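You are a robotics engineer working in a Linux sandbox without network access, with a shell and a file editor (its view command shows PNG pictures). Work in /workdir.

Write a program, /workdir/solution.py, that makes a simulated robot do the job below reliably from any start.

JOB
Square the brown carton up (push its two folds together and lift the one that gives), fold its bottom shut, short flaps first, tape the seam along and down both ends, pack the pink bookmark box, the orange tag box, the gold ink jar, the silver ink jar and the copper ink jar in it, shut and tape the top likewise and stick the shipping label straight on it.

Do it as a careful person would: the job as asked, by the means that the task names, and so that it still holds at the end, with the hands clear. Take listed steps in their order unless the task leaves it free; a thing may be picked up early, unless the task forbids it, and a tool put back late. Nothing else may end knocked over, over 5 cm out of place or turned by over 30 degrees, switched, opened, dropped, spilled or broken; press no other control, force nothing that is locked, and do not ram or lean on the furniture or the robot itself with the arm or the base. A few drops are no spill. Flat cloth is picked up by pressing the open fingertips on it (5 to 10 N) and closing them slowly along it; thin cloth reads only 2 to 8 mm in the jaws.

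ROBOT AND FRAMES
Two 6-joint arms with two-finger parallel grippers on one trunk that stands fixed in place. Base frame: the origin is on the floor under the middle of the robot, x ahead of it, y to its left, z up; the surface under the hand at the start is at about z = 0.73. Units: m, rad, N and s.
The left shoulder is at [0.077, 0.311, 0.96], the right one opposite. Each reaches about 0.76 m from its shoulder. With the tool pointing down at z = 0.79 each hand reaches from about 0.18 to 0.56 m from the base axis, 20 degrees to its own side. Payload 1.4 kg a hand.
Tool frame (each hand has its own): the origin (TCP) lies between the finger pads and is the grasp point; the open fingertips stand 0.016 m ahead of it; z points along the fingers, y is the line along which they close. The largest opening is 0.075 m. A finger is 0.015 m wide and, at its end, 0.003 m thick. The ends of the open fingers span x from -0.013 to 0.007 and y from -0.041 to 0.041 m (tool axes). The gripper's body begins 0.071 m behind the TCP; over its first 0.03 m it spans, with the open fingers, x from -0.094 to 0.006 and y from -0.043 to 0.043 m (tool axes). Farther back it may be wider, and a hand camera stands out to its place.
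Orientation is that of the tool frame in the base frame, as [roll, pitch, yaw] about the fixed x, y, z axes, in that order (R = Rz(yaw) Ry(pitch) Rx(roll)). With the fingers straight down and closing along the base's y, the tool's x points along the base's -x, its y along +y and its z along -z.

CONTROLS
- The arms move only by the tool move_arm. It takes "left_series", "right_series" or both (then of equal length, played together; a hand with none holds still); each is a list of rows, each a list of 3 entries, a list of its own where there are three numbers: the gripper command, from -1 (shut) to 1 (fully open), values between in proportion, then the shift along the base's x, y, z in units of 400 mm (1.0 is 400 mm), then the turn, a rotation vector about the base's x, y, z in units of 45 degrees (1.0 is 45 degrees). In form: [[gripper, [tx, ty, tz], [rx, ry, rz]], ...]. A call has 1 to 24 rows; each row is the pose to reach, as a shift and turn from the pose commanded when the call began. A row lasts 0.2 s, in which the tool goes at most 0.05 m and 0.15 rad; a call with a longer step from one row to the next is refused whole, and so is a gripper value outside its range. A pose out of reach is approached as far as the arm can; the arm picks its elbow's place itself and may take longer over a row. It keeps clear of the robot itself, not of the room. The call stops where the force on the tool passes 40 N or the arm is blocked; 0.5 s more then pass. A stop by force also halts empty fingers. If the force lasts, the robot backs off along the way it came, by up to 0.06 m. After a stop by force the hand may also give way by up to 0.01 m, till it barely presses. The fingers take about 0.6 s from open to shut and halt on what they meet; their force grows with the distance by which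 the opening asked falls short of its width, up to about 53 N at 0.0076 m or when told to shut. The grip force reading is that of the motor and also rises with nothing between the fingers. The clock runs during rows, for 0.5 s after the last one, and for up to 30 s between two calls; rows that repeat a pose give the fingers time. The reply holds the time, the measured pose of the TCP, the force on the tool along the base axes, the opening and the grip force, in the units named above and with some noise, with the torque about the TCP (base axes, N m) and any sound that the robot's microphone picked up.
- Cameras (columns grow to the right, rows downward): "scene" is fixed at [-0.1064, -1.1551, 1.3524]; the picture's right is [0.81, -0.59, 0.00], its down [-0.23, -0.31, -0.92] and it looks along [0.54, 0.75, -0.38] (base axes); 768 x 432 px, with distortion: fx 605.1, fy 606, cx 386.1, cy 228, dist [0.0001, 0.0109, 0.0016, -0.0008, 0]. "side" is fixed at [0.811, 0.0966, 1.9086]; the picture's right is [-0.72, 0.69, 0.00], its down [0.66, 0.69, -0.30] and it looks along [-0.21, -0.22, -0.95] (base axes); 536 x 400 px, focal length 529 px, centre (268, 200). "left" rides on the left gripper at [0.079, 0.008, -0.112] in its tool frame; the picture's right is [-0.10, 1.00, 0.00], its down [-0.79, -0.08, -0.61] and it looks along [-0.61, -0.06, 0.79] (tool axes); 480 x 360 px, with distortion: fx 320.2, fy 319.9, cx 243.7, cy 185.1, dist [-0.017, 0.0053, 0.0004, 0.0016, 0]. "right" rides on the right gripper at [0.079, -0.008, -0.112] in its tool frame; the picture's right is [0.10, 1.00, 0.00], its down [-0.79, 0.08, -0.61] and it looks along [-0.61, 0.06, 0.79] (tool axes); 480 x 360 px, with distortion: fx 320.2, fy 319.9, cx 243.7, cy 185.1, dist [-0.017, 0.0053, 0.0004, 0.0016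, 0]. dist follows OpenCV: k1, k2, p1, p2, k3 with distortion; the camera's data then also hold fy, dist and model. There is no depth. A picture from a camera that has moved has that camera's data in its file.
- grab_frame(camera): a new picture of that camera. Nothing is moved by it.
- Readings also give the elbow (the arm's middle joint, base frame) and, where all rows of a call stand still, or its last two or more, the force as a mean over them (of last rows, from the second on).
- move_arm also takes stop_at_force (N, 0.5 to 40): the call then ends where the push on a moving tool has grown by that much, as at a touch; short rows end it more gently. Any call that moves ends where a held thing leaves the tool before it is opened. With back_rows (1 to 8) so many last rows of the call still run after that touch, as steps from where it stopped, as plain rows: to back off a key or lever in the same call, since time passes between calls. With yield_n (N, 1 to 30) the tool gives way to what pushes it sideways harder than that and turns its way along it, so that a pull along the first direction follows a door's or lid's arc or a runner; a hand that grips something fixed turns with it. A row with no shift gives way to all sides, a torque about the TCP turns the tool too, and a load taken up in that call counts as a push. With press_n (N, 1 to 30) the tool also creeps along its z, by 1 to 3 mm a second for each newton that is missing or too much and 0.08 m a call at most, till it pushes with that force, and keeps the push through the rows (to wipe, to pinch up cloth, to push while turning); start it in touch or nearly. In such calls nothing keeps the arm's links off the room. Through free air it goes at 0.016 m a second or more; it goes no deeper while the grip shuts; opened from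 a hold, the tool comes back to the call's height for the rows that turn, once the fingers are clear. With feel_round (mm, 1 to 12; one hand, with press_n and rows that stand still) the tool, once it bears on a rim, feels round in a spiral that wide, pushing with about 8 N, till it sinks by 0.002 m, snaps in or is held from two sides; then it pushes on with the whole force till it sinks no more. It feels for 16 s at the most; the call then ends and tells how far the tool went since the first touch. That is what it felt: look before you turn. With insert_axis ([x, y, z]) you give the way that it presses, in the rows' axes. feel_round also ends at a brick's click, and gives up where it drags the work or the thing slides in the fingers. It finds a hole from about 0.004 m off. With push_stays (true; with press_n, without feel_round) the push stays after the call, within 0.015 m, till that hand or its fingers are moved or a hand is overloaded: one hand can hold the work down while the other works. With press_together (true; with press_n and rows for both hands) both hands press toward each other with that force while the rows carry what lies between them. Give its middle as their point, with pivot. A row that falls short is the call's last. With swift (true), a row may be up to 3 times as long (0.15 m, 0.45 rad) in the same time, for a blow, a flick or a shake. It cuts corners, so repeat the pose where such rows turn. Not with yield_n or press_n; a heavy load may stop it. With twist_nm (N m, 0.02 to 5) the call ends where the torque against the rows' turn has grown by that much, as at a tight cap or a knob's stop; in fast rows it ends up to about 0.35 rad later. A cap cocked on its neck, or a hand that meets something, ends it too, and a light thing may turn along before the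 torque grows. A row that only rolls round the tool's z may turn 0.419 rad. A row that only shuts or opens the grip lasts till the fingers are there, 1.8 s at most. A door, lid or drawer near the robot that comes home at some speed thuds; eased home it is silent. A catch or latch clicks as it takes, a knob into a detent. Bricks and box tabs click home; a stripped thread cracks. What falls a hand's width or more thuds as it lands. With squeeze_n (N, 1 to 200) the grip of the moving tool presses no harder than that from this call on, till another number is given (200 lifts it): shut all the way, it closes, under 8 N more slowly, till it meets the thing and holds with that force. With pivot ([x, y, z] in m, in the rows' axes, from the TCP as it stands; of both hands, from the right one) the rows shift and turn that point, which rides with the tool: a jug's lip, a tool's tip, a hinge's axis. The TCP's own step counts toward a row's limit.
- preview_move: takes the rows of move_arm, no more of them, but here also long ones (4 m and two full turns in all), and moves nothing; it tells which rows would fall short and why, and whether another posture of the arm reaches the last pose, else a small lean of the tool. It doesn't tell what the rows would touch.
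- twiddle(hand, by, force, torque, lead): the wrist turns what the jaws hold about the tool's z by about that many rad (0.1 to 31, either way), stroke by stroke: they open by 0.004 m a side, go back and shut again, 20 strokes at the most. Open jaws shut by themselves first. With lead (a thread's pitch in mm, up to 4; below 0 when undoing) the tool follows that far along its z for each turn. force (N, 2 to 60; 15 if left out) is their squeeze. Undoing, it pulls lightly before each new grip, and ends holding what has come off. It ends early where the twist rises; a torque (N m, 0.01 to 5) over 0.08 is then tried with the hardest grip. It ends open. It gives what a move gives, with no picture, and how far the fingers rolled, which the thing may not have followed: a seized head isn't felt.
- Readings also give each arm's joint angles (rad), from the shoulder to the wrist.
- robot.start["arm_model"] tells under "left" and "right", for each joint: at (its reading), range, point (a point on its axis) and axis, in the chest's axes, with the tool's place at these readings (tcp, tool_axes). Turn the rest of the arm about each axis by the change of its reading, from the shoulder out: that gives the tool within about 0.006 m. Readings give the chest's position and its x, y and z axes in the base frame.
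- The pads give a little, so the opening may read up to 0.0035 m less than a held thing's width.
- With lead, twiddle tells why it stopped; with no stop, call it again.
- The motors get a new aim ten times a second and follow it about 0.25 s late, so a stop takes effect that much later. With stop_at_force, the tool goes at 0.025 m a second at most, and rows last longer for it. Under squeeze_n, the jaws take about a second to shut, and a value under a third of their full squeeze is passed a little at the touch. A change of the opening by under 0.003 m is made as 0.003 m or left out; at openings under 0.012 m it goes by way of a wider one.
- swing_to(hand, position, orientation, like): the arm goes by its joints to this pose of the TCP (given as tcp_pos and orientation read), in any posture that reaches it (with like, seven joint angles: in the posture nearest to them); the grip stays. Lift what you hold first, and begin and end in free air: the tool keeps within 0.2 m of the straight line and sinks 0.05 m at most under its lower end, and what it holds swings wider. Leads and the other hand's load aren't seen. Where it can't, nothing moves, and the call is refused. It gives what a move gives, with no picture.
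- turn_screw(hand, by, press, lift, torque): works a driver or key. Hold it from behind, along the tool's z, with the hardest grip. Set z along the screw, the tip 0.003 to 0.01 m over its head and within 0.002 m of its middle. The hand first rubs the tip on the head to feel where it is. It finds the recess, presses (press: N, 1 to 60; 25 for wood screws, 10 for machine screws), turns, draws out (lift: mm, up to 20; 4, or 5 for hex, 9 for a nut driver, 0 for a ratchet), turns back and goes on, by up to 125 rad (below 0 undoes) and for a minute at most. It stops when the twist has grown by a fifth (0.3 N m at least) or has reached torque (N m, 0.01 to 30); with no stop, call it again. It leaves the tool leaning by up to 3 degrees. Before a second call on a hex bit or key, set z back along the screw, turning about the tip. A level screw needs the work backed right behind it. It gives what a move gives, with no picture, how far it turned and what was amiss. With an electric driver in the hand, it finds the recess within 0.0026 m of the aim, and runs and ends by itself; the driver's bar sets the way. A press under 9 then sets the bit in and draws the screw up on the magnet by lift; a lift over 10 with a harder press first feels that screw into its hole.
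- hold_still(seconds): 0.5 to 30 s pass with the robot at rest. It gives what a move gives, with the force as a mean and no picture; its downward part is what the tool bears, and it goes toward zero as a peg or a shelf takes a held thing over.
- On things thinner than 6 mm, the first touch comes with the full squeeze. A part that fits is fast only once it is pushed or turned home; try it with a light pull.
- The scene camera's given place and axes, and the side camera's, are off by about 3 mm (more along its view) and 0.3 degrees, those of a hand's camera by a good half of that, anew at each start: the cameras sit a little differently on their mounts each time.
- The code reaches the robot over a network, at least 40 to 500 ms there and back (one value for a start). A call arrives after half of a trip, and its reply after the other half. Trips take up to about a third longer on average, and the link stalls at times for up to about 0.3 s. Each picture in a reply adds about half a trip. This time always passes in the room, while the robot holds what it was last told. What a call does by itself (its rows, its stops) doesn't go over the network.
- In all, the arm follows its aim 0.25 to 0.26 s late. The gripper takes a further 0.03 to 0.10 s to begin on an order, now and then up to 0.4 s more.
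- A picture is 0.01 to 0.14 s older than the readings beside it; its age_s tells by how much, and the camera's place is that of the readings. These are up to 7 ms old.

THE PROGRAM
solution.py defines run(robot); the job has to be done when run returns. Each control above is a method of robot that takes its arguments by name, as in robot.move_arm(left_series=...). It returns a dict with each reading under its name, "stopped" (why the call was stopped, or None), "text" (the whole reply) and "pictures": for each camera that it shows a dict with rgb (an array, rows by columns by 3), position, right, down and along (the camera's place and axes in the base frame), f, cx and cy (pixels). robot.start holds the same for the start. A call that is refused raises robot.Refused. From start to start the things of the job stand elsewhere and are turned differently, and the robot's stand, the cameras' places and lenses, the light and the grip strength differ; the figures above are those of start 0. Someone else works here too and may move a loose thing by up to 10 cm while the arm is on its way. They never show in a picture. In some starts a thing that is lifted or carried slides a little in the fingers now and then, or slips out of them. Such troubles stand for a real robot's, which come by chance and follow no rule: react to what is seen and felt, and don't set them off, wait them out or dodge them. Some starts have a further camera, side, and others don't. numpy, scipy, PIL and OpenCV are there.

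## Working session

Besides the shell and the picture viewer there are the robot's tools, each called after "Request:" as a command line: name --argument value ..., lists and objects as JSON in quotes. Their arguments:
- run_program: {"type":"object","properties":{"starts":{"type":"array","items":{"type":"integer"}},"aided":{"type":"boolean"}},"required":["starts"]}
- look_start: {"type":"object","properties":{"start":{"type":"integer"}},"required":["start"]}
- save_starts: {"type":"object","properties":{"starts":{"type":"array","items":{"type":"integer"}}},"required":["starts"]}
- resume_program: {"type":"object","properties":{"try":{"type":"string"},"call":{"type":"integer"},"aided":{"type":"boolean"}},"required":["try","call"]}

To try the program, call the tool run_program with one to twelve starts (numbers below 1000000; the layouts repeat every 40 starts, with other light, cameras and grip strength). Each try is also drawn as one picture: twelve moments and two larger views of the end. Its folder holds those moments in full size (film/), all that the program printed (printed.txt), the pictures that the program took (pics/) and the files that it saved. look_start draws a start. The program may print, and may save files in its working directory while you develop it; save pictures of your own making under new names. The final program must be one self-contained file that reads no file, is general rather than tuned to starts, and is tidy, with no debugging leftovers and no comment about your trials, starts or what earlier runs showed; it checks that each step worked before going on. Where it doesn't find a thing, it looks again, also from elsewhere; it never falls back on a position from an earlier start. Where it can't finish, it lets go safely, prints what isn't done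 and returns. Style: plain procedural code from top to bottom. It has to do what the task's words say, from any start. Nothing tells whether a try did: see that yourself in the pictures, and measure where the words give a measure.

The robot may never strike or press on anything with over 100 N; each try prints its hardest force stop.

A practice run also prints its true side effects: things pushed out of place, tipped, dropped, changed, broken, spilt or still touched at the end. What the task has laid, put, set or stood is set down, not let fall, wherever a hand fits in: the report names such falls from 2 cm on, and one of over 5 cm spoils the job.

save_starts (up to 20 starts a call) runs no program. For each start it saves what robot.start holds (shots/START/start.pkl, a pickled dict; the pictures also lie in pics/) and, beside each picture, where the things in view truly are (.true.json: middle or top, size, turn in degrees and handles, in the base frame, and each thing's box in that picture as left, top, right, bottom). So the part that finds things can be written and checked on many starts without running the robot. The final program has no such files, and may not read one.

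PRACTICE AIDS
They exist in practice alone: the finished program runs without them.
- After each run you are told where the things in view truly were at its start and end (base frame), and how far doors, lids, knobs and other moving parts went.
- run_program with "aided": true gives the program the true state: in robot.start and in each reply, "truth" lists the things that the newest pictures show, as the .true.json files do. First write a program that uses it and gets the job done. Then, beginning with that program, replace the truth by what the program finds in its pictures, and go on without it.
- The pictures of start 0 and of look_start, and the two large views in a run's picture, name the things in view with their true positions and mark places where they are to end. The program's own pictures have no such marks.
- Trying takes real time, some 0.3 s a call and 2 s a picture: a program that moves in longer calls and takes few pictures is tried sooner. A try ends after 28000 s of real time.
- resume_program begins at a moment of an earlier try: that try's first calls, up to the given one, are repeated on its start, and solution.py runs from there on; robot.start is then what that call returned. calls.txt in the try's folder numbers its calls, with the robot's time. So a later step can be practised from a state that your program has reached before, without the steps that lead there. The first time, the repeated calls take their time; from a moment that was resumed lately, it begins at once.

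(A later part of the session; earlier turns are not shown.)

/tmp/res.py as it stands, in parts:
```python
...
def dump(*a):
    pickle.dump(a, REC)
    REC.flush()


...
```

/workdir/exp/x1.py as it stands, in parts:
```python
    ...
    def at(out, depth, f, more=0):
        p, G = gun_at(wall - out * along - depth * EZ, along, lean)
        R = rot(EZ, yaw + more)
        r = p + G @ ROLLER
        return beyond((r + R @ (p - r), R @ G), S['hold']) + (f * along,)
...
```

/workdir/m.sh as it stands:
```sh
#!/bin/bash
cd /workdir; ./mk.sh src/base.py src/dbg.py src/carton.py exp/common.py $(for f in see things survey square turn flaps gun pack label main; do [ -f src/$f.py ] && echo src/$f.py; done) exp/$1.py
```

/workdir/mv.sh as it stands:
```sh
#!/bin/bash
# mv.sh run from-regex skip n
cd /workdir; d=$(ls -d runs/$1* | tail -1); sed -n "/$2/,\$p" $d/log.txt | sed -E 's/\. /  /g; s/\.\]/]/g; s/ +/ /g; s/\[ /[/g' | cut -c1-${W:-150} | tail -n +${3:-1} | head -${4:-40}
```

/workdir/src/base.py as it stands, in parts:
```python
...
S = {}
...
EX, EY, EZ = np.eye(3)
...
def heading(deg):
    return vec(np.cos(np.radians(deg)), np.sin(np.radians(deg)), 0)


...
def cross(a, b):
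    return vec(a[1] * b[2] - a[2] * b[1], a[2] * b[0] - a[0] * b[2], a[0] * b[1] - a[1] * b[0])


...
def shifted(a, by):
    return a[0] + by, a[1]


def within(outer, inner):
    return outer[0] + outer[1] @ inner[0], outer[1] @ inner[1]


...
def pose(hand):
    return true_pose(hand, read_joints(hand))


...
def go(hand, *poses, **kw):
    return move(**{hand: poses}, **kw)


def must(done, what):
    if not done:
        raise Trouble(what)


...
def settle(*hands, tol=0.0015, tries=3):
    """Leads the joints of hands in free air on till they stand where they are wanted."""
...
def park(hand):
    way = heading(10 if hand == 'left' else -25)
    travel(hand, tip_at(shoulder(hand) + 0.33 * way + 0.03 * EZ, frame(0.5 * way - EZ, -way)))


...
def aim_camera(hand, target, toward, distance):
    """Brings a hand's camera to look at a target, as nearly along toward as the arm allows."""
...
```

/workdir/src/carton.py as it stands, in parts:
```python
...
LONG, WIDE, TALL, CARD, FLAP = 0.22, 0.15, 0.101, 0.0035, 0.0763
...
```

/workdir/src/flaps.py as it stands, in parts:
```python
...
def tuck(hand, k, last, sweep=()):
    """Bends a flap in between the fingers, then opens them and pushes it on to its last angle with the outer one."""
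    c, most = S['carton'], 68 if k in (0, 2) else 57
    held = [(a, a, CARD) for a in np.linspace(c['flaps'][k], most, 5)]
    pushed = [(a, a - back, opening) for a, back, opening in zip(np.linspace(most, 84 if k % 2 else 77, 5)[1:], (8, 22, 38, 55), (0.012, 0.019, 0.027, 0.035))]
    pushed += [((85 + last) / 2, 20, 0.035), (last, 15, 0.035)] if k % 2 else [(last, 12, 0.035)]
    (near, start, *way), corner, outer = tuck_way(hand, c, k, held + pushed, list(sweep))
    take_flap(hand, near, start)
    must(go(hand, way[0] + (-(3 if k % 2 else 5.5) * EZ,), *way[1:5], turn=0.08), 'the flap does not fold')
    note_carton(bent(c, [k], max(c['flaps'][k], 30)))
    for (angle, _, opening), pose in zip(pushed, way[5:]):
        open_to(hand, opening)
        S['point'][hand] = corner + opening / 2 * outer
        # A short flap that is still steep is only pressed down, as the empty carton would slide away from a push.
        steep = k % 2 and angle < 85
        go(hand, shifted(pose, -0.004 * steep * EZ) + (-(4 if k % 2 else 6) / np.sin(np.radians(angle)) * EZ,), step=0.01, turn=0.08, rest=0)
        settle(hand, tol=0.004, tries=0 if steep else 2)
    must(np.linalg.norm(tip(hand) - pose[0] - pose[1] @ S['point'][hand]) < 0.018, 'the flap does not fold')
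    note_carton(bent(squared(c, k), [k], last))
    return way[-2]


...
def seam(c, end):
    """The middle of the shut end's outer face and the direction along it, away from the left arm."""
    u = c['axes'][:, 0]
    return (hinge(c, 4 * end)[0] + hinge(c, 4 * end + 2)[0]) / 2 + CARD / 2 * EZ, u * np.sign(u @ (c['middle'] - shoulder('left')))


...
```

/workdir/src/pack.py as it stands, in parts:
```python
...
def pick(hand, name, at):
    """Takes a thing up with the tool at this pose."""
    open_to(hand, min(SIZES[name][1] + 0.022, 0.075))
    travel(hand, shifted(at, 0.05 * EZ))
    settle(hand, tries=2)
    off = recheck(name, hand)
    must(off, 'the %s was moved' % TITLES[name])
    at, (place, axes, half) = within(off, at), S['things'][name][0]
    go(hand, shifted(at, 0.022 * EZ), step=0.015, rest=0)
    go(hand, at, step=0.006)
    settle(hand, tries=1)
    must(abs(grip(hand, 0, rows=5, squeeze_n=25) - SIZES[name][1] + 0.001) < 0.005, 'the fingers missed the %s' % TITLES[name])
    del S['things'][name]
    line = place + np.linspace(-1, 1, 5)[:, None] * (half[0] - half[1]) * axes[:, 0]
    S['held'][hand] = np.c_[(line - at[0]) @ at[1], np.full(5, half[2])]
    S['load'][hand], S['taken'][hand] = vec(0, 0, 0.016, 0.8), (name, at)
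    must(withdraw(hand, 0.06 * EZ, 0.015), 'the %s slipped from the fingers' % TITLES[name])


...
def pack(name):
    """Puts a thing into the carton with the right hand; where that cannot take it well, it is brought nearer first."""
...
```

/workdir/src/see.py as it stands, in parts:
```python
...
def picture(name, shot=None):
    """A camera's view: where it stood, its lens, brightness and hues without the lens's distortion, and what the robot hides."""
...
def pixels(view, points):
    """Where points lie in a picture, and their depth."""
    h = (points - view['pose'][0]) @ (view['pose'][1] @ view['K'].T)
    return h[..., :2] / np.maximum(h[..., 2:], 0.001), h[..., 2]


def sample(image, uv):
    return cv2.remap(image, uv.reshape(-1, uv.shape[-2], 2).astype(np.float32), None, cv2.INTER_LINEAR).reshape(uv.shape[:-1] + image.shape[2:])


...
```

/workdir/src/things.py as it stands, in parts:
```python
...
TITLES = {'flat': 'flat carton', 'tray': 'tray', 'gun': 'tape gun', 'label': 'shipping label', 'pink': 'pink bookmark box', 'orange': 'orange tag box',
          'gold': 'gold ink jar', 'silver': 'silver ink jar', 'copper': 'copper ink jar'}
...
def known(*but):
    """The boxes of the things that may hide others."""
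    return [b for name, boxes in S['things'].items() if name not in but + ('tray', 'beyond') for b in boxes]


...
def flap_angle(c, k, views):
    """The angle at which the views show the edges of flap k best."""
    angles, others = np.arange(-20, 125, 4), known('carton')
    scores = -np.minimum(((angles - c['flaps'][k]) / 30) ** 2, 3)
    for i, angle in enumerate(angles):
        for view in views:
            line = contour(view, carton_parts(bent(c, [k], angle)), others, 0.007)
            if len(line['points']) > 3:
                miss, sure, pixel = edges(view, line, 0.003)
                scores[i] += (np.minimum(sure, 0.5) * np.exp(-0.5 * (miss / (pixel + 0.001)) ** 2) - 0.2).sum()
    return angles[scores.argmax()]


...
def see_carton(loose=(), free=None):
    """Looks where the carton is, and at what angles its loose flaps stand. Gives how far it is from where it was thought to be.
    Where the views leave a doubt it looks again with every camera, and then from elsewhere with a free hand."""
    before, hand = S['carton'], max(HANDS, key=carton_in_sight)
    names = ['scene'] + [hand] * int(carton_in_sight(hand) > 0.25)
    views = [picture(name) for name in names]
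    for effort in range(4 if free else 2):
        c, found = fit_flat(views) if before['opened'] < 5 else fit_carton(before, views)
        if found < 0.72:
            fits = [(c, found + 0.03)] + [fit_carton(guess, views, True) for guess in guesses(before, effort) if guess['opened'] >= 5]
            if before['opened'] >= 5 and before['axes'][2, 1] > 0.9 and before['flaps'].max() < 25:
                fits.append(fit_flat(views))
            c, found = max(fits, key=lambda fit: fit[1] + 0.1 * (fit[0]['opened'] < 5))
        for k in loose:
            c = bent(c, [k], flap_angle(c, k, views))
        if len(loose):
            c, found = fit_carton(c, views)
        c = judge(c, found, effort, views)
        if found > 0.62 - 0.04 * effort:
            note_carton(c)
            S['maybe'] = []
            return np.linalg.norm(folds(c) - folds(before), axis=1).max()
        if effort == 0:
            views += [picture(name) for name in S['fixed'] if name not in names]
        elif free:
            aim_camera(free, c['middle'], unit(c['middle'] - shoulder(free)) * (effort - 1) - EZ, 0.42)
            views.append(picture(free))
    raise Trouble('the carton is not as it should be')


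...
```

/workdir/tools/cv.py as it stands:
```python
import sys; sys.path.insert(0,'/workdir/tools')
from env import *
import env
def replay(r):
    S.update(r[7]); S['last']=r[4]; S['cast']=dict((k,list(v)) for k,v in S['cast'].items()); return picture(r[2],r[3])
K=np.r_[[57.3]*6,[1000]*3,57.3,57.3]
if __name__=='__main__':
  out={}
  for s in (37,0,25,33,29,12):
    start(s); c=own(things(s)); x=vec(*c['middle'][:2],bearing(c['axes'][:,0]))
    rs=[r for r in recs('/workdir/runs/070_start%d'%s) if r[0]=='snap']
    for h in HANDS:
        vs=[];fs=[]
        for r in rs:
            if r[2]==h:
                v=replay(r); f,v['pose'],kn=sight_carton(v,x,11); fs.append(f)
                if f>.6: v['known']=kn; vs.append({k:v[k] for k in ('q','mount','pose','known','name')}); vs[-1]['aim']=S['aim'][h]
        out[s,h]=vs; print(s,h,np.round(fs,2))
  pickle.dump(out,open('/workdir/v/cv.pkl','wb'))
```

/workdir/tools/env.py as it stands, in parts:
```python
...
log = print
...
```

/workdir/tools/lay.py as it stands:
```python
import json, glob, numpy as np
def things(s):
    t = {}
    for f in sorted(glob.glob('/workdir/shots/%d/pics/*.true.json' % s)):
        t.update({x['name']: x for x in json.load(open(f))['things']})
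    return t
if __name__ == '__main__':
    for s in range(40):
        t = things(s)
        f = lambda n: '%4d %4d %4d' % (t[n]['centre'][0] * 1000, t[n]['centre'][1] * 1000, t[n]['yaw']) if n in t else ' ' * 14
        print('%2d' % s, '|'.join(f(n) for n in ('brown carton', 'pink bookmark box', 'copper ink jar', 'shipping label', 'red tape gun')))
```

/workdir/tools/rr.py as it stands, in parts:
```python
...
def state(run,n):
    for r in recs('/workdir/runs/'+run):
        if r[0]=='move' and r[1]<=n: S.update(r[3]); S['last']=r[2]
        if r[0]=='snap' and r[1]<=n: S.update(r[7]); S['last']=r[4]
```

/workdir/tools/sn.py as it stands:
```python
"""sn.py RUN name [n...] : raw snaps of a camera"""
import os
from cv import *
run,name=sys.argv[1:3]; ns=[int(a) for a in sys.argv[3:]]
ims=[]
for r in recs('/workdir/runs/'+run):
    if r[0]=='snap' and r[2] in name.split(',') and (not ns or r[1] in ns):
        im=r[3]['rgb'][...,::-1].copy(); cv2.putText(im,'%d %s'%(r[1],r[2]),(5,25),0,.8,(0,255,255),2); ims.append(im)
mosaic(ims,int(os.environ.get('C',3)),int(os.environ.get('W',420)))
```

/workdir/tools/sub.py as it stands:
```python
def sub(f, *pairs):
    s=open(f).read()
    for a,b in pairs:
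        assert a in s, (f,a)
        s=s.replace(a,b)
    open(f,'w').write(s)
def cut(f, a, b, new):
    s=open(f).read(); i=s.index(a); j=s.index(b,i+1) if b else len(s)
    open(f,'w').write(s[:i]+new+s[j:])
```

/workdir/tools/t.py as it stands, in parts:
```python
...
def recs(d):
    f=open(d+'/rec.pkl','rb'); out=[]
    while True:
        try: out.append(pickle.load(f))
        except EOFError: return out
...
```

View /workdir/v/a.png

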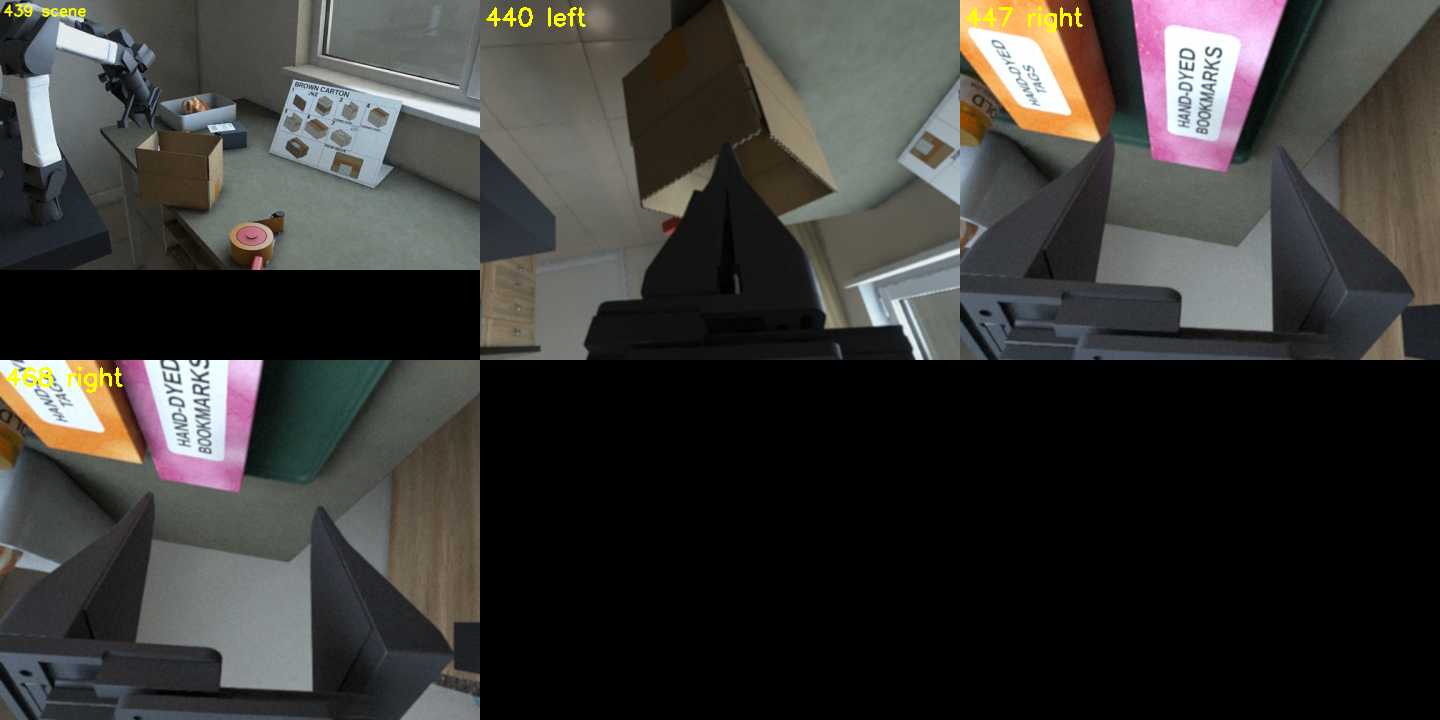

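```bash
cd /workdir && grep -n "view_carton\|see_carton" src/*.py | cut -c1-170; C=2 W=600 python3 tools/sn.py 119_start341 right,left,scene 196 197; cat src/turn.py; cat tools/rr.py
```

```text
src/flaps.py:61:    view_carton([k])
src/flaps.py:209:            see_carton()
src/flaps.py:216:        must(see_carton() < 0.035, 'the carton was dragged along')
src/flaps.py:222:        see_carton()
src/flaps.py:228:        see_carton()
src/flaps.py:232:        see_carton()
src/flaps.py:236:    see_carton([first, second, far])
src/gun.py:202:        view_carton(flaps)
src/gun.py:208:    view_carton()
src/label.py:69:    view_carton(hand='right')
src/label.py:123:    view_carton(hand='right')
src/pack.py:147:    view_carton()
src/pack.py:174:    if see_carton() > 0.012:
src/pack.py:175:        view_carton()
src/square.py:74:    must(see_carton() < 0.015, 'the carton was moved')
src/square.py:149:        view_carton()
src/square.py:166:    must(see_carton() < 0.008, 'the carton was moved')
src/square.py:190:    must(see_carton() < 0.06 and S['carton']['opened'] > 55, 'the fold did not lift')
src/square.py:220:    view_carton()
src/square.py:229:        view_carton()
src/things.py:228:def see_carton(loose=(), free=None):
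src/things.py:258:def view_carton(loose=(), hand='left'):
src/things.py:262:    see_carton(loose, 'right')
src/turn.py:33:    must(see_carton() < 0.012, 'the carton was moved')
src/turn.py:99:        view_carton()


# ---------------------------------------------------------------- turning the carton over

def lay_down():
    """Clasps the standing carton between the two hands' fingertips and lifts it, so that it swings onto its far wall."""
    c, (place, yaw) = S['carton'], bench()
    place, yaw, along = place - 0.03 * EY, yaw - 6, seam(c, 0)[1]
    spot = c['axes'].T @ (0.042 * cross(along, EZ) - 0.022 * EZ)
    turn = wrap(yaw - bearing(along), 180)
    start, end = c['middle'] + c['axes'] @ spot, place + rot(EZ, turn) @ rot(along, -90) @ c['axes'] @ spot
    states = []
    for tipped, share, lift in ((0, 0, 0), (25, 0, 0), (50, 0, 0.006), (105, 0.5, 0.03), (105, 1, 0.03), (90, 1, 0)):
        s = on_table(moved(c, rot(EZ, turn * share) @ rot(along, -tipped)))
        states.append((moved(s, by=(start + (end - start) * share - s['middle'] - s['axes'] @ spot) * vec(1, 1, 0) + lift * EZ), rot(EZ, turn * share) @ along))
    ways, sides = {}, {'left': 1, 'right': -1}
    for hand, side in sides.items():
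        S['grip'][hand] = -1
        stages = [touches(s['middle'] + s['axes'] @ spot - side * (LONG / 2 + CARD) * line, side * line, boxes=obstacles('carton'), soft=plates(s), force=6 * line)
                  for s, line in states]
        for i in (0, -1):
            stages[i]['off'] = -0.03 * side * states[i][1]
        ways[hand], cost = plan(hand, stages)
        log('clasp', hand, 'cost %.1f' % cost)
        must(ways[hand], 'the %s hand cannot clasp the carton' % hand)

    def at(i, gap=0.0, force=0):
        return {h: [shifted(ways[h][i], -gap * side * states[i][1]) + (force * side * states[i][1],)] for h, side in sides.items()}

    for hand, way in at(0, 0.025).items():
        travel(hand, way[0][:2])
    settle(*HANDS, tries=1)
    must(see_carton() < 0.012, 'the carton was moved')
    S['maybe'] = [states[i][0] for i in (0, 3, 5)]
    move(**at(0, 0.002), step=0.01, rest=0)
    for i in range(len(states)):
        move(**at(i, 0, 9), step=0.01, turn=0.08, rest=8 if i == 2 else 1)
    move(**at(-1))
    move(**at(-1, 0.03), step=0.015)
    note_carton(states[-1][0])
    must(max(map(lag, HANDS)) < 0.025, 'a hand is caught on the carton')


def swinging(c, axis, angle, place, yaw):
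    """States of a carton that is lifted, tipped about a level axis, turned by yaw and set down at a place."""
    def state(share, lift):
        s = on_table(moved(c, rot(EZ, yaw * share ** 1.5) @ rot(axis, angle * min(1, 1.15 * share))))
        return moved(s, by=(place - c['middle']) * vec(1, 1, 0) * share + lift * EZ)

    count = int(max(abs(angle), abs(yaw)) / 20) + 2
    return [c] + [state(i / count, 0 if S['packed'] else 0.018) for i in range(count + 1)] + [state(1, 0)]


def flap_holds(hand, states, flaps):
    """The easiest way to take the carton through its states by one of these flaps: cost and tool poses, the first and last off the flap.
    The flap's hinge gives enough for the hand to lean a little as the carton comes upright."""
    best, c, boxes = (np.inf, None), states[0], obstacles('carton')
    for k in flaps:
        at, reach, normal = flap_frame(c, k)
        spots = [at + reach * (FLAP - 0.018) + hinge(c, k)[1] * side for side in (-0.025, 0, 0.025)]
        p, R = [np.concatenate(part) for part in zip(*[pinches(spot, normal, 0)['poses'] for spot in spots])]
        off = p + 0.05 * reach - 0.02 * R[..., 2]
        cost = sum(pose_costs(hand, at, R, boxes + plates(c), None, 0.035) for at in (p, off)) + 100 * (R[..., 2] @ reach > -0.3)
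        p, off, R, cost = p[cost < 20], off[cost < 20], R[cost < 20], cost[cost < 20]
        for lean in (0, 6, 12) if len(cost) else ():
            way = [(s['middle'] + (at - c['middle']) @ c['axes'] @ s['axes'].T,
                    rot(cross(s['middle'] - shoulder(hand), EZ), lean * (abs(s['axes'][2, 2]) - abs(c['axes'][2, 2]))) @ s['axes'] @ c['axes'].T @ R)
                   for s, at in [(c, off)] + [(s, p) for s in states] + [(states[-1], off)]]
            total = cost + (lean / 4) ** 2 + np.max([pose_costs(hand, p, R, boxes) for p, R in way], 0)
            i = total.argmin()
            best = min(best, (total[i], [(p[i], R[i]) for p, R in way]), key=lambda b: b[0])
    return best


def take_round(choices, flaps):
    """Takes the carton by a flap through the easiest of several (extra cost, list of states). Tells whether any was within reach."""
    (cost, way), extra, states = min(((flap_holds('right', states, flaps), extra, states) for extra, states in choices), key=lambda b: b[0][0] + b[1])
    log('round', 'cost %.1f' % cost, [i for i, s in enumerate(choices) if s[1] is states])
    if cost > 60:
        return False
    open_to('right', 0.035)
    travel('right', way[0])
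    settle('right', tries=1)
    go('right', way[1], step=0.008)
    must(grip('right', 0, rows=4, squeeze_n=50 if S['packed'] else 15) > 0.001, 'the fingers missed the flap')
    S['maybe'] = states[::3]
    must(go('right', *way[2:-2], step=0.02, turn=0.1) and width('right') > 0.001, 'the carton slipped from the fingers')
    go('right', shifted(way[-2], -0.003 * EZ), step=0.006)
    grip('right', 0.035, squeeze_n=200)
    go('right', way[-1], step=0.02)
    note_carton(states[-1])
    return True


def stand(end, leeway=1.0):
    """Brings the carton to stand at its working place with this end up."""
    (place, yaw), flaps, shifts = bench(), range(4 * end, 4 * end + 4), 0
    for k in range(7):
        view_carton()
        c = S['carton']
        out, turn = hinge(c, 4 * end)[3], wrap(yaw - bearing(c['axes'][:, 0]), 180)
        if out[2] < -0.5:
            lay_down()
        elif out[2] < 0.5 and c['opened'] < 76:
            square_up()
        elif out[2] < 0.5:
            choices = [(0, swinging(c, cross(out, EZ), 90, place, spin)) for spin in range(-153, -80, 10)]
            choices.append((12 + 8 * k, swinging(c, EX, 0, place - 0.03 * EY, wrap(yaw - 97 - bearing(out)))))
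            must(take_round(choices, flaps), 'no flap of the carton is within reach')
        elif max(abs(turn) / 5, np.linalg.norm((c['middle'] - place)[:2]) / 0.015) < leeway + 0.15 * max(k - 2, 0):
            return
        else:
            shifts += 1
            if shifts % 3 == 0 or not take_round([(0, swinging(c, EX, 0, place, turn))], [j for j in flaps if c['flaps'][j] < 25]):
                slide(vec(*place[:2], bearing(c['axes'][:, 0]) + turn), [(0, (LONG / 2 + CARD) * EX, 0), (3, (WIDE / 2 + CARD) * EY, 0)], c['middle'][2] + 0.015, 6.5)
    raise Trouble('the carton does not come to stand where it should')
import sys
sys.path.insert(0,'tools')
from env import *
def state(run,n):
    for r in recs('/workdir/runs/'+run):
        if r[0]=='move' and r[1]<=n: S.update(r[3]); S['last']=r[2]
        if r[0]=='snap' and r[1]<=n: S.update(r[7]); S['last']=r[4]
```

View /workdir/v/a.png

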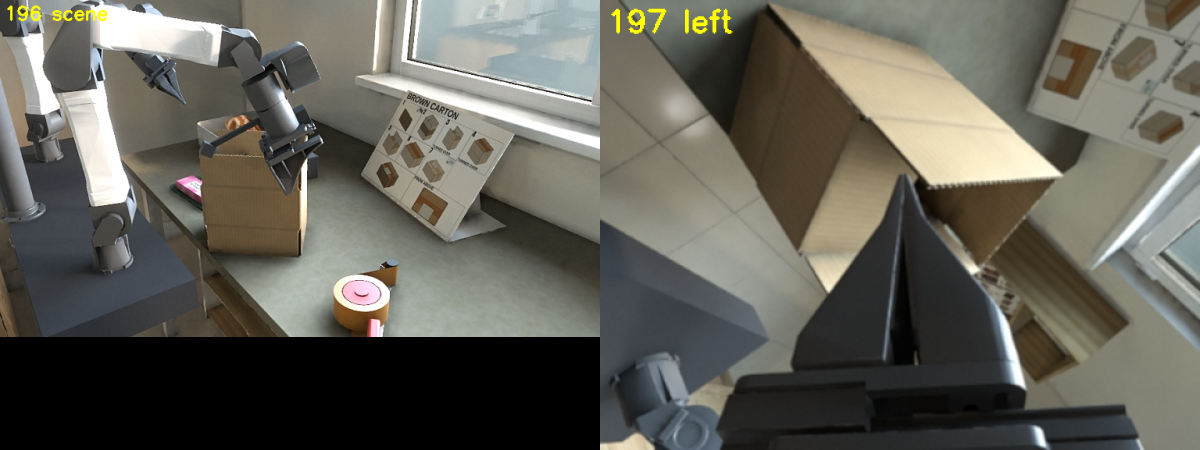

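```bash
cd /workdir && cat tools/sl.py; python3 tools/sl.py 098 103 109 110 113 119 2>&1 | cut -c1-200 | head -50
```

```text
import sys,glob,pickle
sys.path.insert(0,'tools')
import numpy as np
for d in sorted(sum([glob.glob('runs/%s_start*'%a) for a in sys.argv[1:]],[])):
    f=open(d+'/rec.pkl','rb'); pend=None; taken={}
    while True:
        try: r=pickle.load(f)
        except Exception: break
        if r[0]=='move':
            st=r[2].get('stopped') or ''
            if 'left the tool' in st and r[3].get('taken'):
                h,(name,_)=list(r[3]['taken'].items())[0]
                pend=[r[1],name,np.round(r[2][h+'_tcp_pos'],2),0]
        elif pend:
            t=r[5] or []
            t=t['things'] if isinstance(t,dict) else t
            for x in t:
                if x['name'].startswith({'gun':'red tape gun'}.get(pend[1],pend[1])) and 'roll' not in x['name'][4:]:
                    print(d[5:],pend[:3],'->',x['name'],np.round(x['centre'],3),'tilt',x.get('tilt'),'yaw',x.get('yaw')); pend=None; break
    if pend: print(d[5:],pend[:3],'never seen')
098_start201 [413, 'gun', array([ 0.56, -0.46,  1.22])] -> red tape gun [ 0.771 -0.486  0.759] tilt 0 yaw 131.0
098_start206 [196, 'gun', array([ 0.48, -0.63,  0.97])] -> red tape gun [ 0.517 -0.638  0.759] tilt 0 yaw 28.0
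098_start214 [468, 'orange', array([0.36, 0.  , 0.81])] -> orange tag box [0.366 0.015 0.746] tilt 0 yaw 19.0
109_start273 [645, 'gun', array([ 0.52, -0.53,  1.06])] never seen
109_start279 [572, 'copper', array([0.43, 0.02, 0.88])] -> copper ink jar [ 0.519 -0.228  0.781] tilt 0 yaw -141.0
110_start288 [160, 'gun', array([ 0.5 , -0.59,  0.83])] -> red tape gun [ 0.526 -0.539  0.759] tilt 0 yaw 18.0
110_start306 [449, 'pink', array([ 0.4 , -0.02,  0.97])] -> pink bookmark box [ 0.393 -0.002  0.742] tilt 0 yaw 28.0
110_start306 [528, 'orange', array([0.43, 0.21, 0.83])] -> orange tag box [0.424 0.209 0.75 ] tilt 0 yaw -89.0
110_start310 [716, 'gun', array([ 0.41, -0.65,  0.81])] -> red tape gun [ 0.425 -0.596  0.759] tilt 0 yaw 46.0
110_start310 [757, 'gun', array([ 0.47, -0.61,  0.91])] -> red tape gun [ 0.473 -0.634  0.759] tilt 0 yaw 75.0
110_start314 [159, 'gun', array([ 0.41, -0.63,  0.81])] -> red tape gun [ 0.477 -0.613  0.759] tilt 0 yaw 61.0
110_start316 [751, 'gun', array([ 0.46, -0.6 ,  0.89])] -> red tape gun [ 0.467 -0.606  0.759] tilt 0 yaw 60.0
110_start316 [971, 'gun', array([ 0.55, -0.58,  0.8 ])] -> red tape gun [ 0.577 -0.57   0.759] tilt 0 yaw 2.0
113_start321 [363, 'gun', array([ 0.51, -0.57,  0.99])] -> red tape gun [ 0.618 -0.535  0.759] tilt 0 yaw 89.0
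113_start321 [602, 'pink', array([ 0.54, -0.03,  0.82])] -> pink bookmark box [ 0.524 -0.056  0.742] tilt 0 yaw 179.0
113_start321 [625, 'pink', array([ 0.54, -0.04,  0.82])] -> pink bookmark box [ 0.537 -0.064  0.742] tilt 0 yaw 179.0
113_start321 [676, 'orange', array([0.47, 0.1 , 0.9 ])] -> orange tag box [0.472 0.099 0.75 ] tilt 0 yaw -105.0
113_start321 [980, 'gun', array([ 0.43, -0.64,  0.87])] -> red tape gun [ 0.439 -0.611  0.759] tilt 0 yaw 48.0
113_start322 [294, 'gun', array([ 0.53, -0.51,  1.04])] -> red tape gun [ 0.818 -0.348  0.776] tilt 90 yaw 92.0
113_start326 [293, 'gun', array([ 0.59, -0.34,  1.05])] -> red tape gun [ 0.778 -0.406  0.759] tilt 0 yaw 94.0
113_start332 [500, 'gold', array([0.59, 0.25, 0.84])] -> gold ink jar [0.592 0.254 0.754] tilt 0 yaw -85.0
113_start332 [875, 'gun', array([ 0.42, -0.64,  0.81])] -> red tape gun [ 0.433 -0.603  0.759] tilt 0 yaw 47.0
119_start339 [424, 'pink', array([0.38, 0.15, 0.83])] -> pink bookmark box [0.387 0.153 0.746] tilt 0 yaw -90.0
119_start339 [535, 'orange', array([ 0.49, -0.04,  0.96])] -> orange tag box [ 0.524 -0.074  0.746] tilt 0 yaw 136.0
119_start340 [268, 'gun', array([ 0.52, -0.53,  1.01])] -> red tape gun [ 0.669 -0.482  0.759] tilt 0 yaw 133.0
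119_start347 [161, 'gun', array([ 0.41, -0.65,  0.82])] -> red tape gun [ 0.5   -0.621  0.759] tilt 0 yaw 42.0
119_start347 [433, 'pink', array([0.38, 0.11, 0.82])] -> pink bookmark box [0.379 0.112 0.746] tilt 0 yaw -89.0
119_start347 [518, 'orange', array([0.42, 0.1 , 0.82])] -> orange tag box [0.427 0.089 0.75 ] tilt 0 yaw 32.0
119_start347 [645, 'silver', array([ 0.33, -0.01,  0.83])] -> silver ink jar [ 0.336 -0.014  0.75 ] tilt 0 yaw -135.0
119_start348 [448, 'gun', array([ 0.48, -0.61,  0.87])] -> red tape gun [ 0.556 -0.586  0.759] tilt 0 yaw 84.0
```

```bash
cd /workdir && ./m.sh full && cat tools/env.py | head -30; grep -n "MARK shut \|MARK steady" runs/119_start34[05]/log.txt; W=130 ./mv.sh 119_start345 'MARK shut ' 1 22; cat > /tmp/t1.py <<'E'
exec(open('tools/rr.py').read())
import re
run='119_start345'
L=open('runs/%s/log.txt'%run).read()
for m in re.finditer(r'MARK shut (\d+)',L):
    n=int(m.group(1))
    for k in range(n+6,n+14):
        state(run,k)
        p,G=within(pose('right'),S['hold']) if 'hold' in S else pose('right')
        print(k, np.degrees(S['want']['right']).round(0), (1000*pose('right')[0]).round(0),'roll',(1000*p).round(0),'nose',G[:,0].round(1),'axis',G[:,2].round(1), list(S['taken']))
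E
python3 /tmp/t1.py
```

```text
exec(open('/workdir/tools/t.py').read())
for f in ('carton', 'see', 'things', 'survey', 'square', 'turn', 'flaps', 'gun', 'pack', 'label'):
    try: exec(open('/workdir/src/%s.py' % f).read())
    except FileNotFoundError: pass
exec(open('/workdir/exp/common.py').read())
log = print
S['fault']={h:np.zeros(11) for h in HANDS}; S['grip']={h:-1 for h in HANDS}; S['held']={h:np.zeros((0,4)) for h in HANDS}; S['things']={}
def scene(dx, dy):
    S['things'] = {}; things37()
    for k in S['things']: S['things'][k] = [(m + vec(dx, dy if k != 'board' else dy, 0), a, h) for m, a, h in S['things'][k]]
def truth():
    t = S['last'].get('truth') or []
    t = t['things'] if isinstance(t, dict) else t
    return {x['name']: x for x in t}
from lay import things
import time
def start(s):
    st=pickle.load(open('/workdir/shots/%d/start.pkl'%s,'rb'))
    class R: pass
    R.start=st; S.clear(); begin(R); return st
def draw(view, parts, others=(), reach=0.004, rgb=None, scale=1):
    L=view['look']; g=L[...,0]+(L[...,2]/2-L[...,1]/3)/3; im=np.dstack([g-L[...,2]/2,g,g+L[...,1]/3])-10
    im=(255*(np.clip(im,0,255)/255)**.8).astype(np.uint8); im[view['free']==0]//=2
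    im=cv2.resize(im,None,fx=scale,fy=scale,interpolation=cv2.INTER_CUBIC)
    if len(parts):
        line=contour(view,parts,others,0.007)
        if len(line['points'])>3:
            miss,sure,pixel=edges(view,line,reach)
            for uv,s,m,p,b in zip(pixels(view,line['points'])[0],sure,miss,pixel,line['backed']):
                cv2.circle(im,tuple(((uv+.5)*scale*16-8).astype(int).tolist()),20,((0,255,0) if not b else (255,255,0)) if s>.25 and abs(m)<2*p+.001 else ((0,0,255) if not b else (255,0,255)),-1,16,4)
runs/119_start340/log.txt:382:MARK shut 258
runs/119_start345/log.txt:405:MARK shut 271
runs/119_start345/log.txt:470:MARK steady 308
runs/119_start345/log.txt:1000:MARK shut 702
runs/119_start345/log.txt:1062:MARK steady 738
MARK shut 271
travel right 0.003 [0.023 0.016]
 #272 r [402 -638 796] e [-5 1 -2] F [-1 1 0] w50.2/0 
 #273 r [401 -637 795] e [-5 1 -3] F [-1 1 1] w50.2/0 
 #274 r [410 -638 800] e [3 0 2] F [-1 1 -0] w50.2/0 
 fit gun [0.4498 -0.5696 44.6402] found 0.85 doubt 1.7 [('right', 1167)] ERR 2 -9 -0
 #276 r [414 -643 760] e [3 0 2] F [-4 4 1] w50.2/0 
 #277 r [416 -645 748] e [6 -2 5] F [-0 1 2] w50.2/0 
 #278 r [410 -643 742] e [-1 1 -1] F [-4 6 1] w50.2/0 
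 #279 r [409 -642 742] e [-2 2 -1] F [-4 7 1] w21.8/55 
 #280 r [409 -640 772] e [-2 4 -11] F [1 -0 -6] w21.8/55 
travel right 0.007 [0.013 0.048]
 #281 r [487 -355 786] e [-73 -49 -74] F [5 -3 -4] w21.8/56 
 #282 r [559 -298 863] e [-2 9 3] F [-6 3 -6] w21.8/55 
 #283 r [545 -290 849] e [-2 1 -0] F [-1 1 -3] w21.8/55 
 #284 r [544 -291 850] e [-3 1 1] F [-5 2 -6] w21.8/55 
 #285 r [531 -275 844] e [-2 1 -7] F [5 -2 -2] w21.8/55 
 #286 r [529 -271 851] e [2 -2 -8] F [9 -7 -4] w21.8/55 
 off 4 [3 -0 -8]
 #287 r [529 -270 866] e [2 -1 -8] F [4 -4 -6] w21.8/55 
 ! heard: rip
 off 19 [2 1 -8]
277 [-56.  71.  52.  64.  21.  81.] [ 411. -650.  762.] roll [ 386. -712.  705.] nose [-0.5 -0.5 -0.7] axis [-0.5 -0.5  0.7] []
278 [-56.  71.  52.  64.  21.  81.] [ 405. -648.  756.] roll [ 378. -708.  698.] nose [-0.5 -0.5 -0.7] axis [-0.5 -0.5  0.7] []
279 [-56.  71.  52.  64.  21.  81.] [ 404. -647.  757.] roll [ 377. -707.  698.] nose [-0.5 -0.5 -0.7] axis [-0.5 -0.5  0.7] []
280 [-56.  67.  50.  69.  21.  81.] [ 404. -645.  787.] roll [ 449. -566.  789.] nose [0.7 0.7 0. ] axis [ 0. -0.  1.] ['right']
281 [-17.  30.  72.  29.  53. -26.] [ 542. -475.  927.] roll [ 516. -452.  843.] nose [-0.3  0.5 -0.8] axis [-1.  -0.1  0.2] ['right']
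282 [-17.  30.  72.  29.  53. -26.] [ 589. -330. 1050.] roll [ 599. -343.  961.] nose [-0.1  0.1 -1. ] axis [-0.7 -0.7 -0. ] ['right']
283 [-17.  32.  73.  28.  55. -22.] [ 586. -333. 1032.] roll [ 591. -341.  942.] nose [-0.1  0.1 -1. ] axis [-0.7 -0.7  0. ] ['right']
284 [-17.  32.  73.  28.  55. -22.] [ 586. -334. 1033.] roll [ 590. -342.  943.] nose [-0.1  0.1 -1. ] axis [-0.7 -0.7  0. ] ['right']
708 [-56.  70.  53.  63.  21.  81.] [ 402. -644.  754.] roll [ 447. -565.  756.] nose [ 0.7  0.7 -0. ] axis [ 0. -0.  1.] []
709 [-56.  70.  53.  63.  21.  81.] [ 402. -643.  754.] roll [ 447. -565.  757.] nose [0.7 0.7 0. ] axis [ 0. -0.  1.] []
710 [-56.  66.  52.  68.  21.  81.] [ 400. -638.  784.] roll [ 445. -560.  787.] nose [0.7 0.7 0. ] axis [ 0. -0.  1.] ['right']
711 [-19.  35.  81.  16.  54. -27.] [ 548. -495.  922.] roll [ 522. -471.  838.] nose [-0.3  0.5 -0.8] axis [-1.  -0.1  0.2] ['right']
712 [-19.  35.  81.  16.  54. -27.] [ 596. -346.  978.] roll [ 607. -359.  889.] nose [-0.1  0.1 -1. ] axis [-0.7 -0.7 -0. ] ['right']
713 [-19.  37.  81.  16.  56. -24.] [ 594. -349.  964.] roll [ 600. -357.  874.] nose [-0.1  0.1 -1. ] axis [-0.7 -0.7 -0. ] ['right']
714 [-19.  37.  81.  16.  56. -24.] [ 593. -353.  959.] roll [ 598. -360.  869.] nose [-0.1  0.1 -1. ] axis [-0.8 -0.7 -0. ] ['right']
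715 [-18.  33.  88.  12.  55. -23.] [ 581. -337.  949.] roll [ 585. -344.  859.] nose [-0.1  0.1 -1. ] axis [-0.7 -0.7  0. ] ['right']
```

```bash
cd /workdir && cat > /tmp/e1.py <<'E'
exec(open('tools/sub.py').read())
sub('src/flaps.py',
("""    pushed = [(a, a - back, opening) for a, back, opening in zip(np.linspace(most, 84 if k % 2 else 77, 5)[1:], (8, 22, 38, 55), (0.012, 0.019, 0.027, 0.035))]
    pushed += [((85 + last) / 2, 20, 0.035), (last, 15, 0.035)] if k % 2 else [(last, 12, 0.035)]
""",
"""    openings = (0.012, 0.022, 0.036, 0.05) if k % 2 else (0.012, 0.019, 0.027, 0.035)
    pushed = [(a, a - back, opening) for a, back, opening in zip(np.linspace(most, 84 if k % 2 else 77, 5)[1:], (8, 22, 38, 55), openings)]
    pushed += [((85 + last) / 2, 20, 0.05), (last, 15, 0.05)] if k % 2 else [(last, 12, 0.035)]
"""))
sub('src/things.py',
("angles, others = np.arange(-20, 125, 4), known('carton')", "angles, others = np.arange(-20 if c['flaps'][k] < 25 else 28, 125, 4), known('carton')"),
("def see_carton(loose=(), free=None):", "def see_carton(loose=(), free=None, more=()):"),
("    views = [picture(name) for name in names]\n    for effort", "    views = [picture(name) for name in names] + list(more)\n    for effort"),
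('''def view_carton(loose=(), hand='left'):
    """Looks at the carton with the scene camera and that of a hand."""
    S['grip'][hand] = -1
    aim_camera(hand, S['carton']['middle'], heading(-75) - 0.75 * EZ if hand == 'left' else heading(50) - 2 * EZ, 0.44 if hand == 'left' else 0.36)
    see_carton(loose, 'right')
''','''def face_carton(hand, rise):
    S['grip'][hand] = -1
    aim_camera(hand, S['carton']['middle'] + rise * EZ, heading(-75) - 0.75 * EZ if hand == 'left' else heading(50) - 2 * EZ, 0.44 if hand == 'left' else 0.36)


def view_carton(loose=(), hand='left'):
    """Looks at the carton with the scene camera and that of a hand; at loose flaps, from above as well."""
    above = []
    if len(loose):
        face_carton('right', 0.06)
        above = [picture('right')]
        park('right')
    face_carton(hand, 0.05 * len(above))
    see_carton(loose, 'right', above)
'''))
sub('src/pack.py',
("""    go(hand, shifted(at, 0.022 * EZ), step=0.015, rest=0)
    go(hand, at, step=0.006)
    settle(hand, tries=1)
""","""    go(hand, shifted(at, 0.028 * EZ), step=0.015)
    settle(hand, tol=0.004)
    go(hand, at, step=0.006)
    must(pose(hand)[0][2] < at[0][2] + 0.012, 'the fingers do not get round the %s' % TITLES[name])
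    settle(hand, tries=1)
"""))
E
python3 /tmp/e1.py; cat src/see.py | sed -n 1,110p; grep -n "tape wall\|tape top" runs/119_start348/log.txt | cut -c1-200
```

```text
# ---------------------------------------------------------------- pictures

# A colour's direction from the table's hue (red over green, green over blue), its tolerance, and the strengths between which it sets in.
HUES = {'tan': (52, 38, 0.25, 0.65), 'card': (60, 50, 0.1, 0.45), 'pink': (-38, 18, 0.05, 0.18), 'orange': (50, 16, 0.17, 0.35),
        'green': (165, 28, 0.08, 0.2), 'red': (-5, 22, 0.1, 0.3), 'tape': (60, 14, 0.2, 0.4)}
CUBE = np.array([[x, y, z] for x in (-1, 1) for y in (-1, 1) for z in (-1, 1)], float)
DRUM = np.array([heading(a) + z * EZ for a in range(0, 360, 15) for z in (-1, 1)])
PLINTH = np.array([[x, y, z] for x in (-0.08, 0.16) for y in np.linspace(-0.45, 0.45, 19) for z in (0.7, 0.862)])


def ramp(v, low, high):
    return np.clip((v - low) / (high - low), 0, 1)


def nudged(at, by):
    return at[0] + by[:3], from_rotvec(by[3:6]) @ at[1]


def picture(name, shot=None):
    """A camera's view: where it stood, its lens, brightness and hues without the lens's distortion, and what the robot hides."""
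    shot = shot or grab(name)
    K = np.array([[shot['f'], 0, shot['cx'] - 0.5], [0, shot.get('fy', shot['f']), shot['cy'] - 0.5], [0, 0, 1]])
    rgba = cv2.undistort(np.dstack([shot['rgb'], np.ones(shot['rgb'].shape[:2])]).astype(np.float32), K, np.array(shot.get('dist', np.zeros(5)), float))
    sharp, soft = [cv2.GaussianBlur(rgba[..., :3], (0, 0), blur) + 10 for blur in (0.6, 1.0)]
    view = dict(name=name, K=K, look=np.dstack([sharp.mean(2), 3 * (soft[..., 0] - soft[..., 1]), 2 * (soft[..., 1] - soft[..., 2])]),
                hues=np.log(soft[..., :2] / soft[..., 1:]), glare=ramp(soft[..., 0], 240, 258), free=(rgba[..., 3] > 0.99).astype(np.uint8), arms=np.zeros((0, 4)), likeness={})
    view['pose'] = vec(*shot['position']), Rotation.from_matrix(np.array([shot[k] for k in ('right', 'down', 'along')]).T).as_matrix()
    if name in HANDS:
        p, R = read_pose(name)
        view.update(q=read_joints(name), mount=(R.T @ (view['pose'][0] - p), R.T @ view['pose'][1]))
        view['pose'] = within(pose(name), view['mount'])
        fingers = hand_shape(name, width(name))[:64, :3]
        for side in (0, 1):
            ends = np.vstack([fingers[side::2], fingers[side::2] * vec(1, 0, 1) + (side - 0.5) * width(name) * EY])
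            cv2.fillConvexPoly(view['free'], cv2.convexHull(pixels(dict(view, pose=view['mount']), ends)[0].astype(np.int32)), 0)
        view['free'][int(K[1, 2] + 0.32 * K[1, 1]):] = 0
    else:
        view['pose'] = nudged(view['pose'], S['nudge'].get(name, np.zeros(6)))
        uv, depth = pixels(view, PLINTH)
        cv2.fillConvexPoly(view['free'], cv2.convexHull(uv[depth > 0.1].astype(np.int32)), 0)
    view['free'] = cv2.erode(view['free'], np.ones((11, 11), np.uint8), borderValue=0)
    for hand in HANDS:
        middles, radii, _ = arm_balls(hand, read_joints(hand), hand_shape(hand, width(hand)))
        upper = np.vstack([np.linspace(middles[-1], shoulder(hand), 5)[1:], shoulder(hand) - 0.06 * EZ])
        balls = np.vstack([np.c_[middles, np.maximum(radii, 0.012) + 0.004], np.c_[upper, np.full(5, 0.05)]])
        view['arms'] = np.vstack([view['arms'], balls[-15 - len(S['held'][hand]):-15] if hand == name else balls])
    return view


def pixels(view, points):
    """Where points lie in a picture, and their depth."""
    h = (points - view['pose'][0]) @ (view['pose'][1] @ view['K'].T)
    return h[..., :2] / np.maximum(h[..., 2:], 0.001), h[..., 2]


def sample(image, uv):
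    return cv2.remap(image, uv.reshape(-1, uv.shape[-2], 2).astype(np.float32), None, cv2.INTER_LINEAR).reshape(uv.shape[:-1] + image.shape[2:])


def colour_cast(view):
    """The table's hue in a view's camera, and how much warmer the carton is."""
    return np.median(S['cast'].get(view['name'], [(-0.04, 0.07, 0.22)]), 0)


def likeness(view, colour):
    """How much each pixel has a colour, from 0 to 1; of warm and white only differences count. Card is browner in the shade."""
    if colour not in view['likeness']:
        *cast, tan = colour_cast(view)
        (a, b), light = np.moveaxis(view['hues'] - cast, 2, 0), view['look'][..., 0]
        if colour == 'warm':
            like = np.minimum(a + b, 0.5) / 0.12
        elif colour == 'white':
            like = np.log(light) / 0.4 - np.maximum(np.hypot(a, b) - 0.15, 0) / 0.1
        elif colour == 'grey':
            like = ramp(0.5 * a + b, 0.08, -0.08) * ramp(np.abs(a - 0.4 * b), 0.16, 0.09)
        else:
            direction, tolerance, weak, strong = HUES[colour]
            full = np.interp(light, (50, 130), (0.47, tan)) if colour == 'tan' else tan
            strength = (a + b) / full if colour in ('tan', 'card') else np.hypot(a, b)
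            like = ramp(strength, weak, strong) * ramp(np.abs(wrap(np.degrees(np.arctan2(b, a)) - direction)), 1.8 * tolerance, tolerance) * ramp(light, 18, 30)
        view['likeness'][colour] = like.astype(np.float32)
    return view['likeness'][colour]


def crossings(origin, points, boxes):
    """For rays from an origin through points, the share of the way at which each enters each box, or infinity."""
    middle, axes, half = [np.array(part) for part in zip(*boxes)]
    start, way = np.einsum('bi,bij->bj', origin - middle, axes), np.einsum('ni,bij->nbj', points - origin, axes) + 1e-12
    near, far = ((-np.sign(way) * half - start) / way).max(-1), ((np.sign(way) * half - start) / way).min(-1)
    return np.where((near < far) & (near > 0), near, np.inf)


def in_sight(view, points, boxes):
    origin, (uv, depth) = view['pose'][0], pixels(view, points)
    rays, balls = points - origin, view['arms'][:, :3] - origin
    length = np.linalg.norm(rays, axis=1)
    along = np.clip(rays @ balls.T / length[:, None], 0, length[:, None])
    hidden = ((balls ** 2).sum(1) - 2 * along * (rays @ balls.T) / length[:, None] + along ** 2 < view['arms'][:, 3] ** 2).any(1)
    if len(boxes):
        hidden |= crossings(origin, points, boxes).min(1) < 1
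    return (depth > 0.03) & (sample(view['free'], uv[None])[0] > 0) & ~hidden


def balance(view, parts):
    """Notes the hue that the table has round the flat carton in this camera, and how much warmer the carton is."""
    line = contour(view, parts, [], 0.005)
    if len(line['points']) > 30:
        table, card = [np.median(sample(view['hues'], pixels(view, line['points'][None] + side * line['out'])[0])[0], 0) for side in (0.025, -0.015)]
565:  tape wall right [True, True]
571:  tape wall left [False, False]
955:  tape wall right [True, True]
963:  tape wall left [True, False]
1171:  tape wall right [True, True]
1177:  tape wall left [False, False]
```

```bash
cd /workdir && cat > /tmp/t2.py <<'E'
exec(open('tools/rr.py').read())
import re, glob
# rectified wall patches for every check_tape look
out=[]
for d in sorted(sum([glob.glob('runs/%s_start*'%a) for a in ('110','113','119')],[])):
    L=open(d+'/log.txt').read().split('\n'); want=[]
    n=0
    for l in L:
        m=re.match(r'\s+#(\d+) ',l)
        if m: n=int(m.group(1))
        m=re.match(r'\s+tape wall (\w+) (.*)',l)
        if m: want.append((n,m.group(1),m.group(2)))
    snaps={}
    for r in recs('/workdir/'+d):
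        if r[0]=='snap':
            for n,h,res in want:
                if r[2]==h and n-4<=r[1]<n: snaps[(n,h,res)]=r
    for (n,h,res),r in snaps.items():
        out.append((d[5:],r[1],h,res,r[3],r[4],r[7]))
pickle.dump(out,open('/tmp/walls.pkl','wb'))
print(len(out))
E
python3 /tmp/t2.py
```

```text
125
```

```bash
cd /workdir && cat > /tmp/t3.py <<'E'
exec(open('tools/rr.py').read())
D=pickle.load(open('/tmp/walls.pkl','rb'))
ims=[]; keep=[]
for run,n,h,res,shot,last,mine_ in D:
    S.update(mine_); S['last']=last
    v=picture(h,shot)
    c=S['carton']; end=0 if c['axes'][2,2]<0 else 1
    middle,along=seam(c,end); out=along if h=='right' else -along; across=cross(EZ,along)
    P=middle+(LONG/2+CARD)*out+np.arange(-60,61)[None,:,None]*0.001*across-np.arange(-8,70)[:,None,None]*0.001*EZ
    uv=pixels(v,P)[0]
    rgb=cv2.undistort(shot['rgb'],v['K'],np.array(shot['dist'],float))
    p=sample(rgb,uv).astype(float); keep.append((run,n,h,res,p,sample(v['hues'],uv),sample(v['look'],uv)[...,0],sample(v['free'],uv)))
    im=np.clip(p*130/p.mean(),0,255).astype(np.uint8)[...,::-1].copy()
    cv2.putText(im,'%d %s%s %d'%(len(ims),run[-3:],h[0],p.mean()),(1,9),0,.33,(255,255,255),1)
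    if 'False' in res: cv2.rectangle(im,(0,0),(120,77),(0,0,255),2)
    ims.append(im)
pickle.dump(keep,open('/tmp/patches.pkl','wb'))
while len(ims)%12: ims.append(ims[0]*0)
cv2.imwrite('v/a.png',np.vstack([np.hstack(ims[i:i+12]) for i in range(0,len(ims),12)]))
E
python3 /tmp/t3.py
```

```text
(no output)
```

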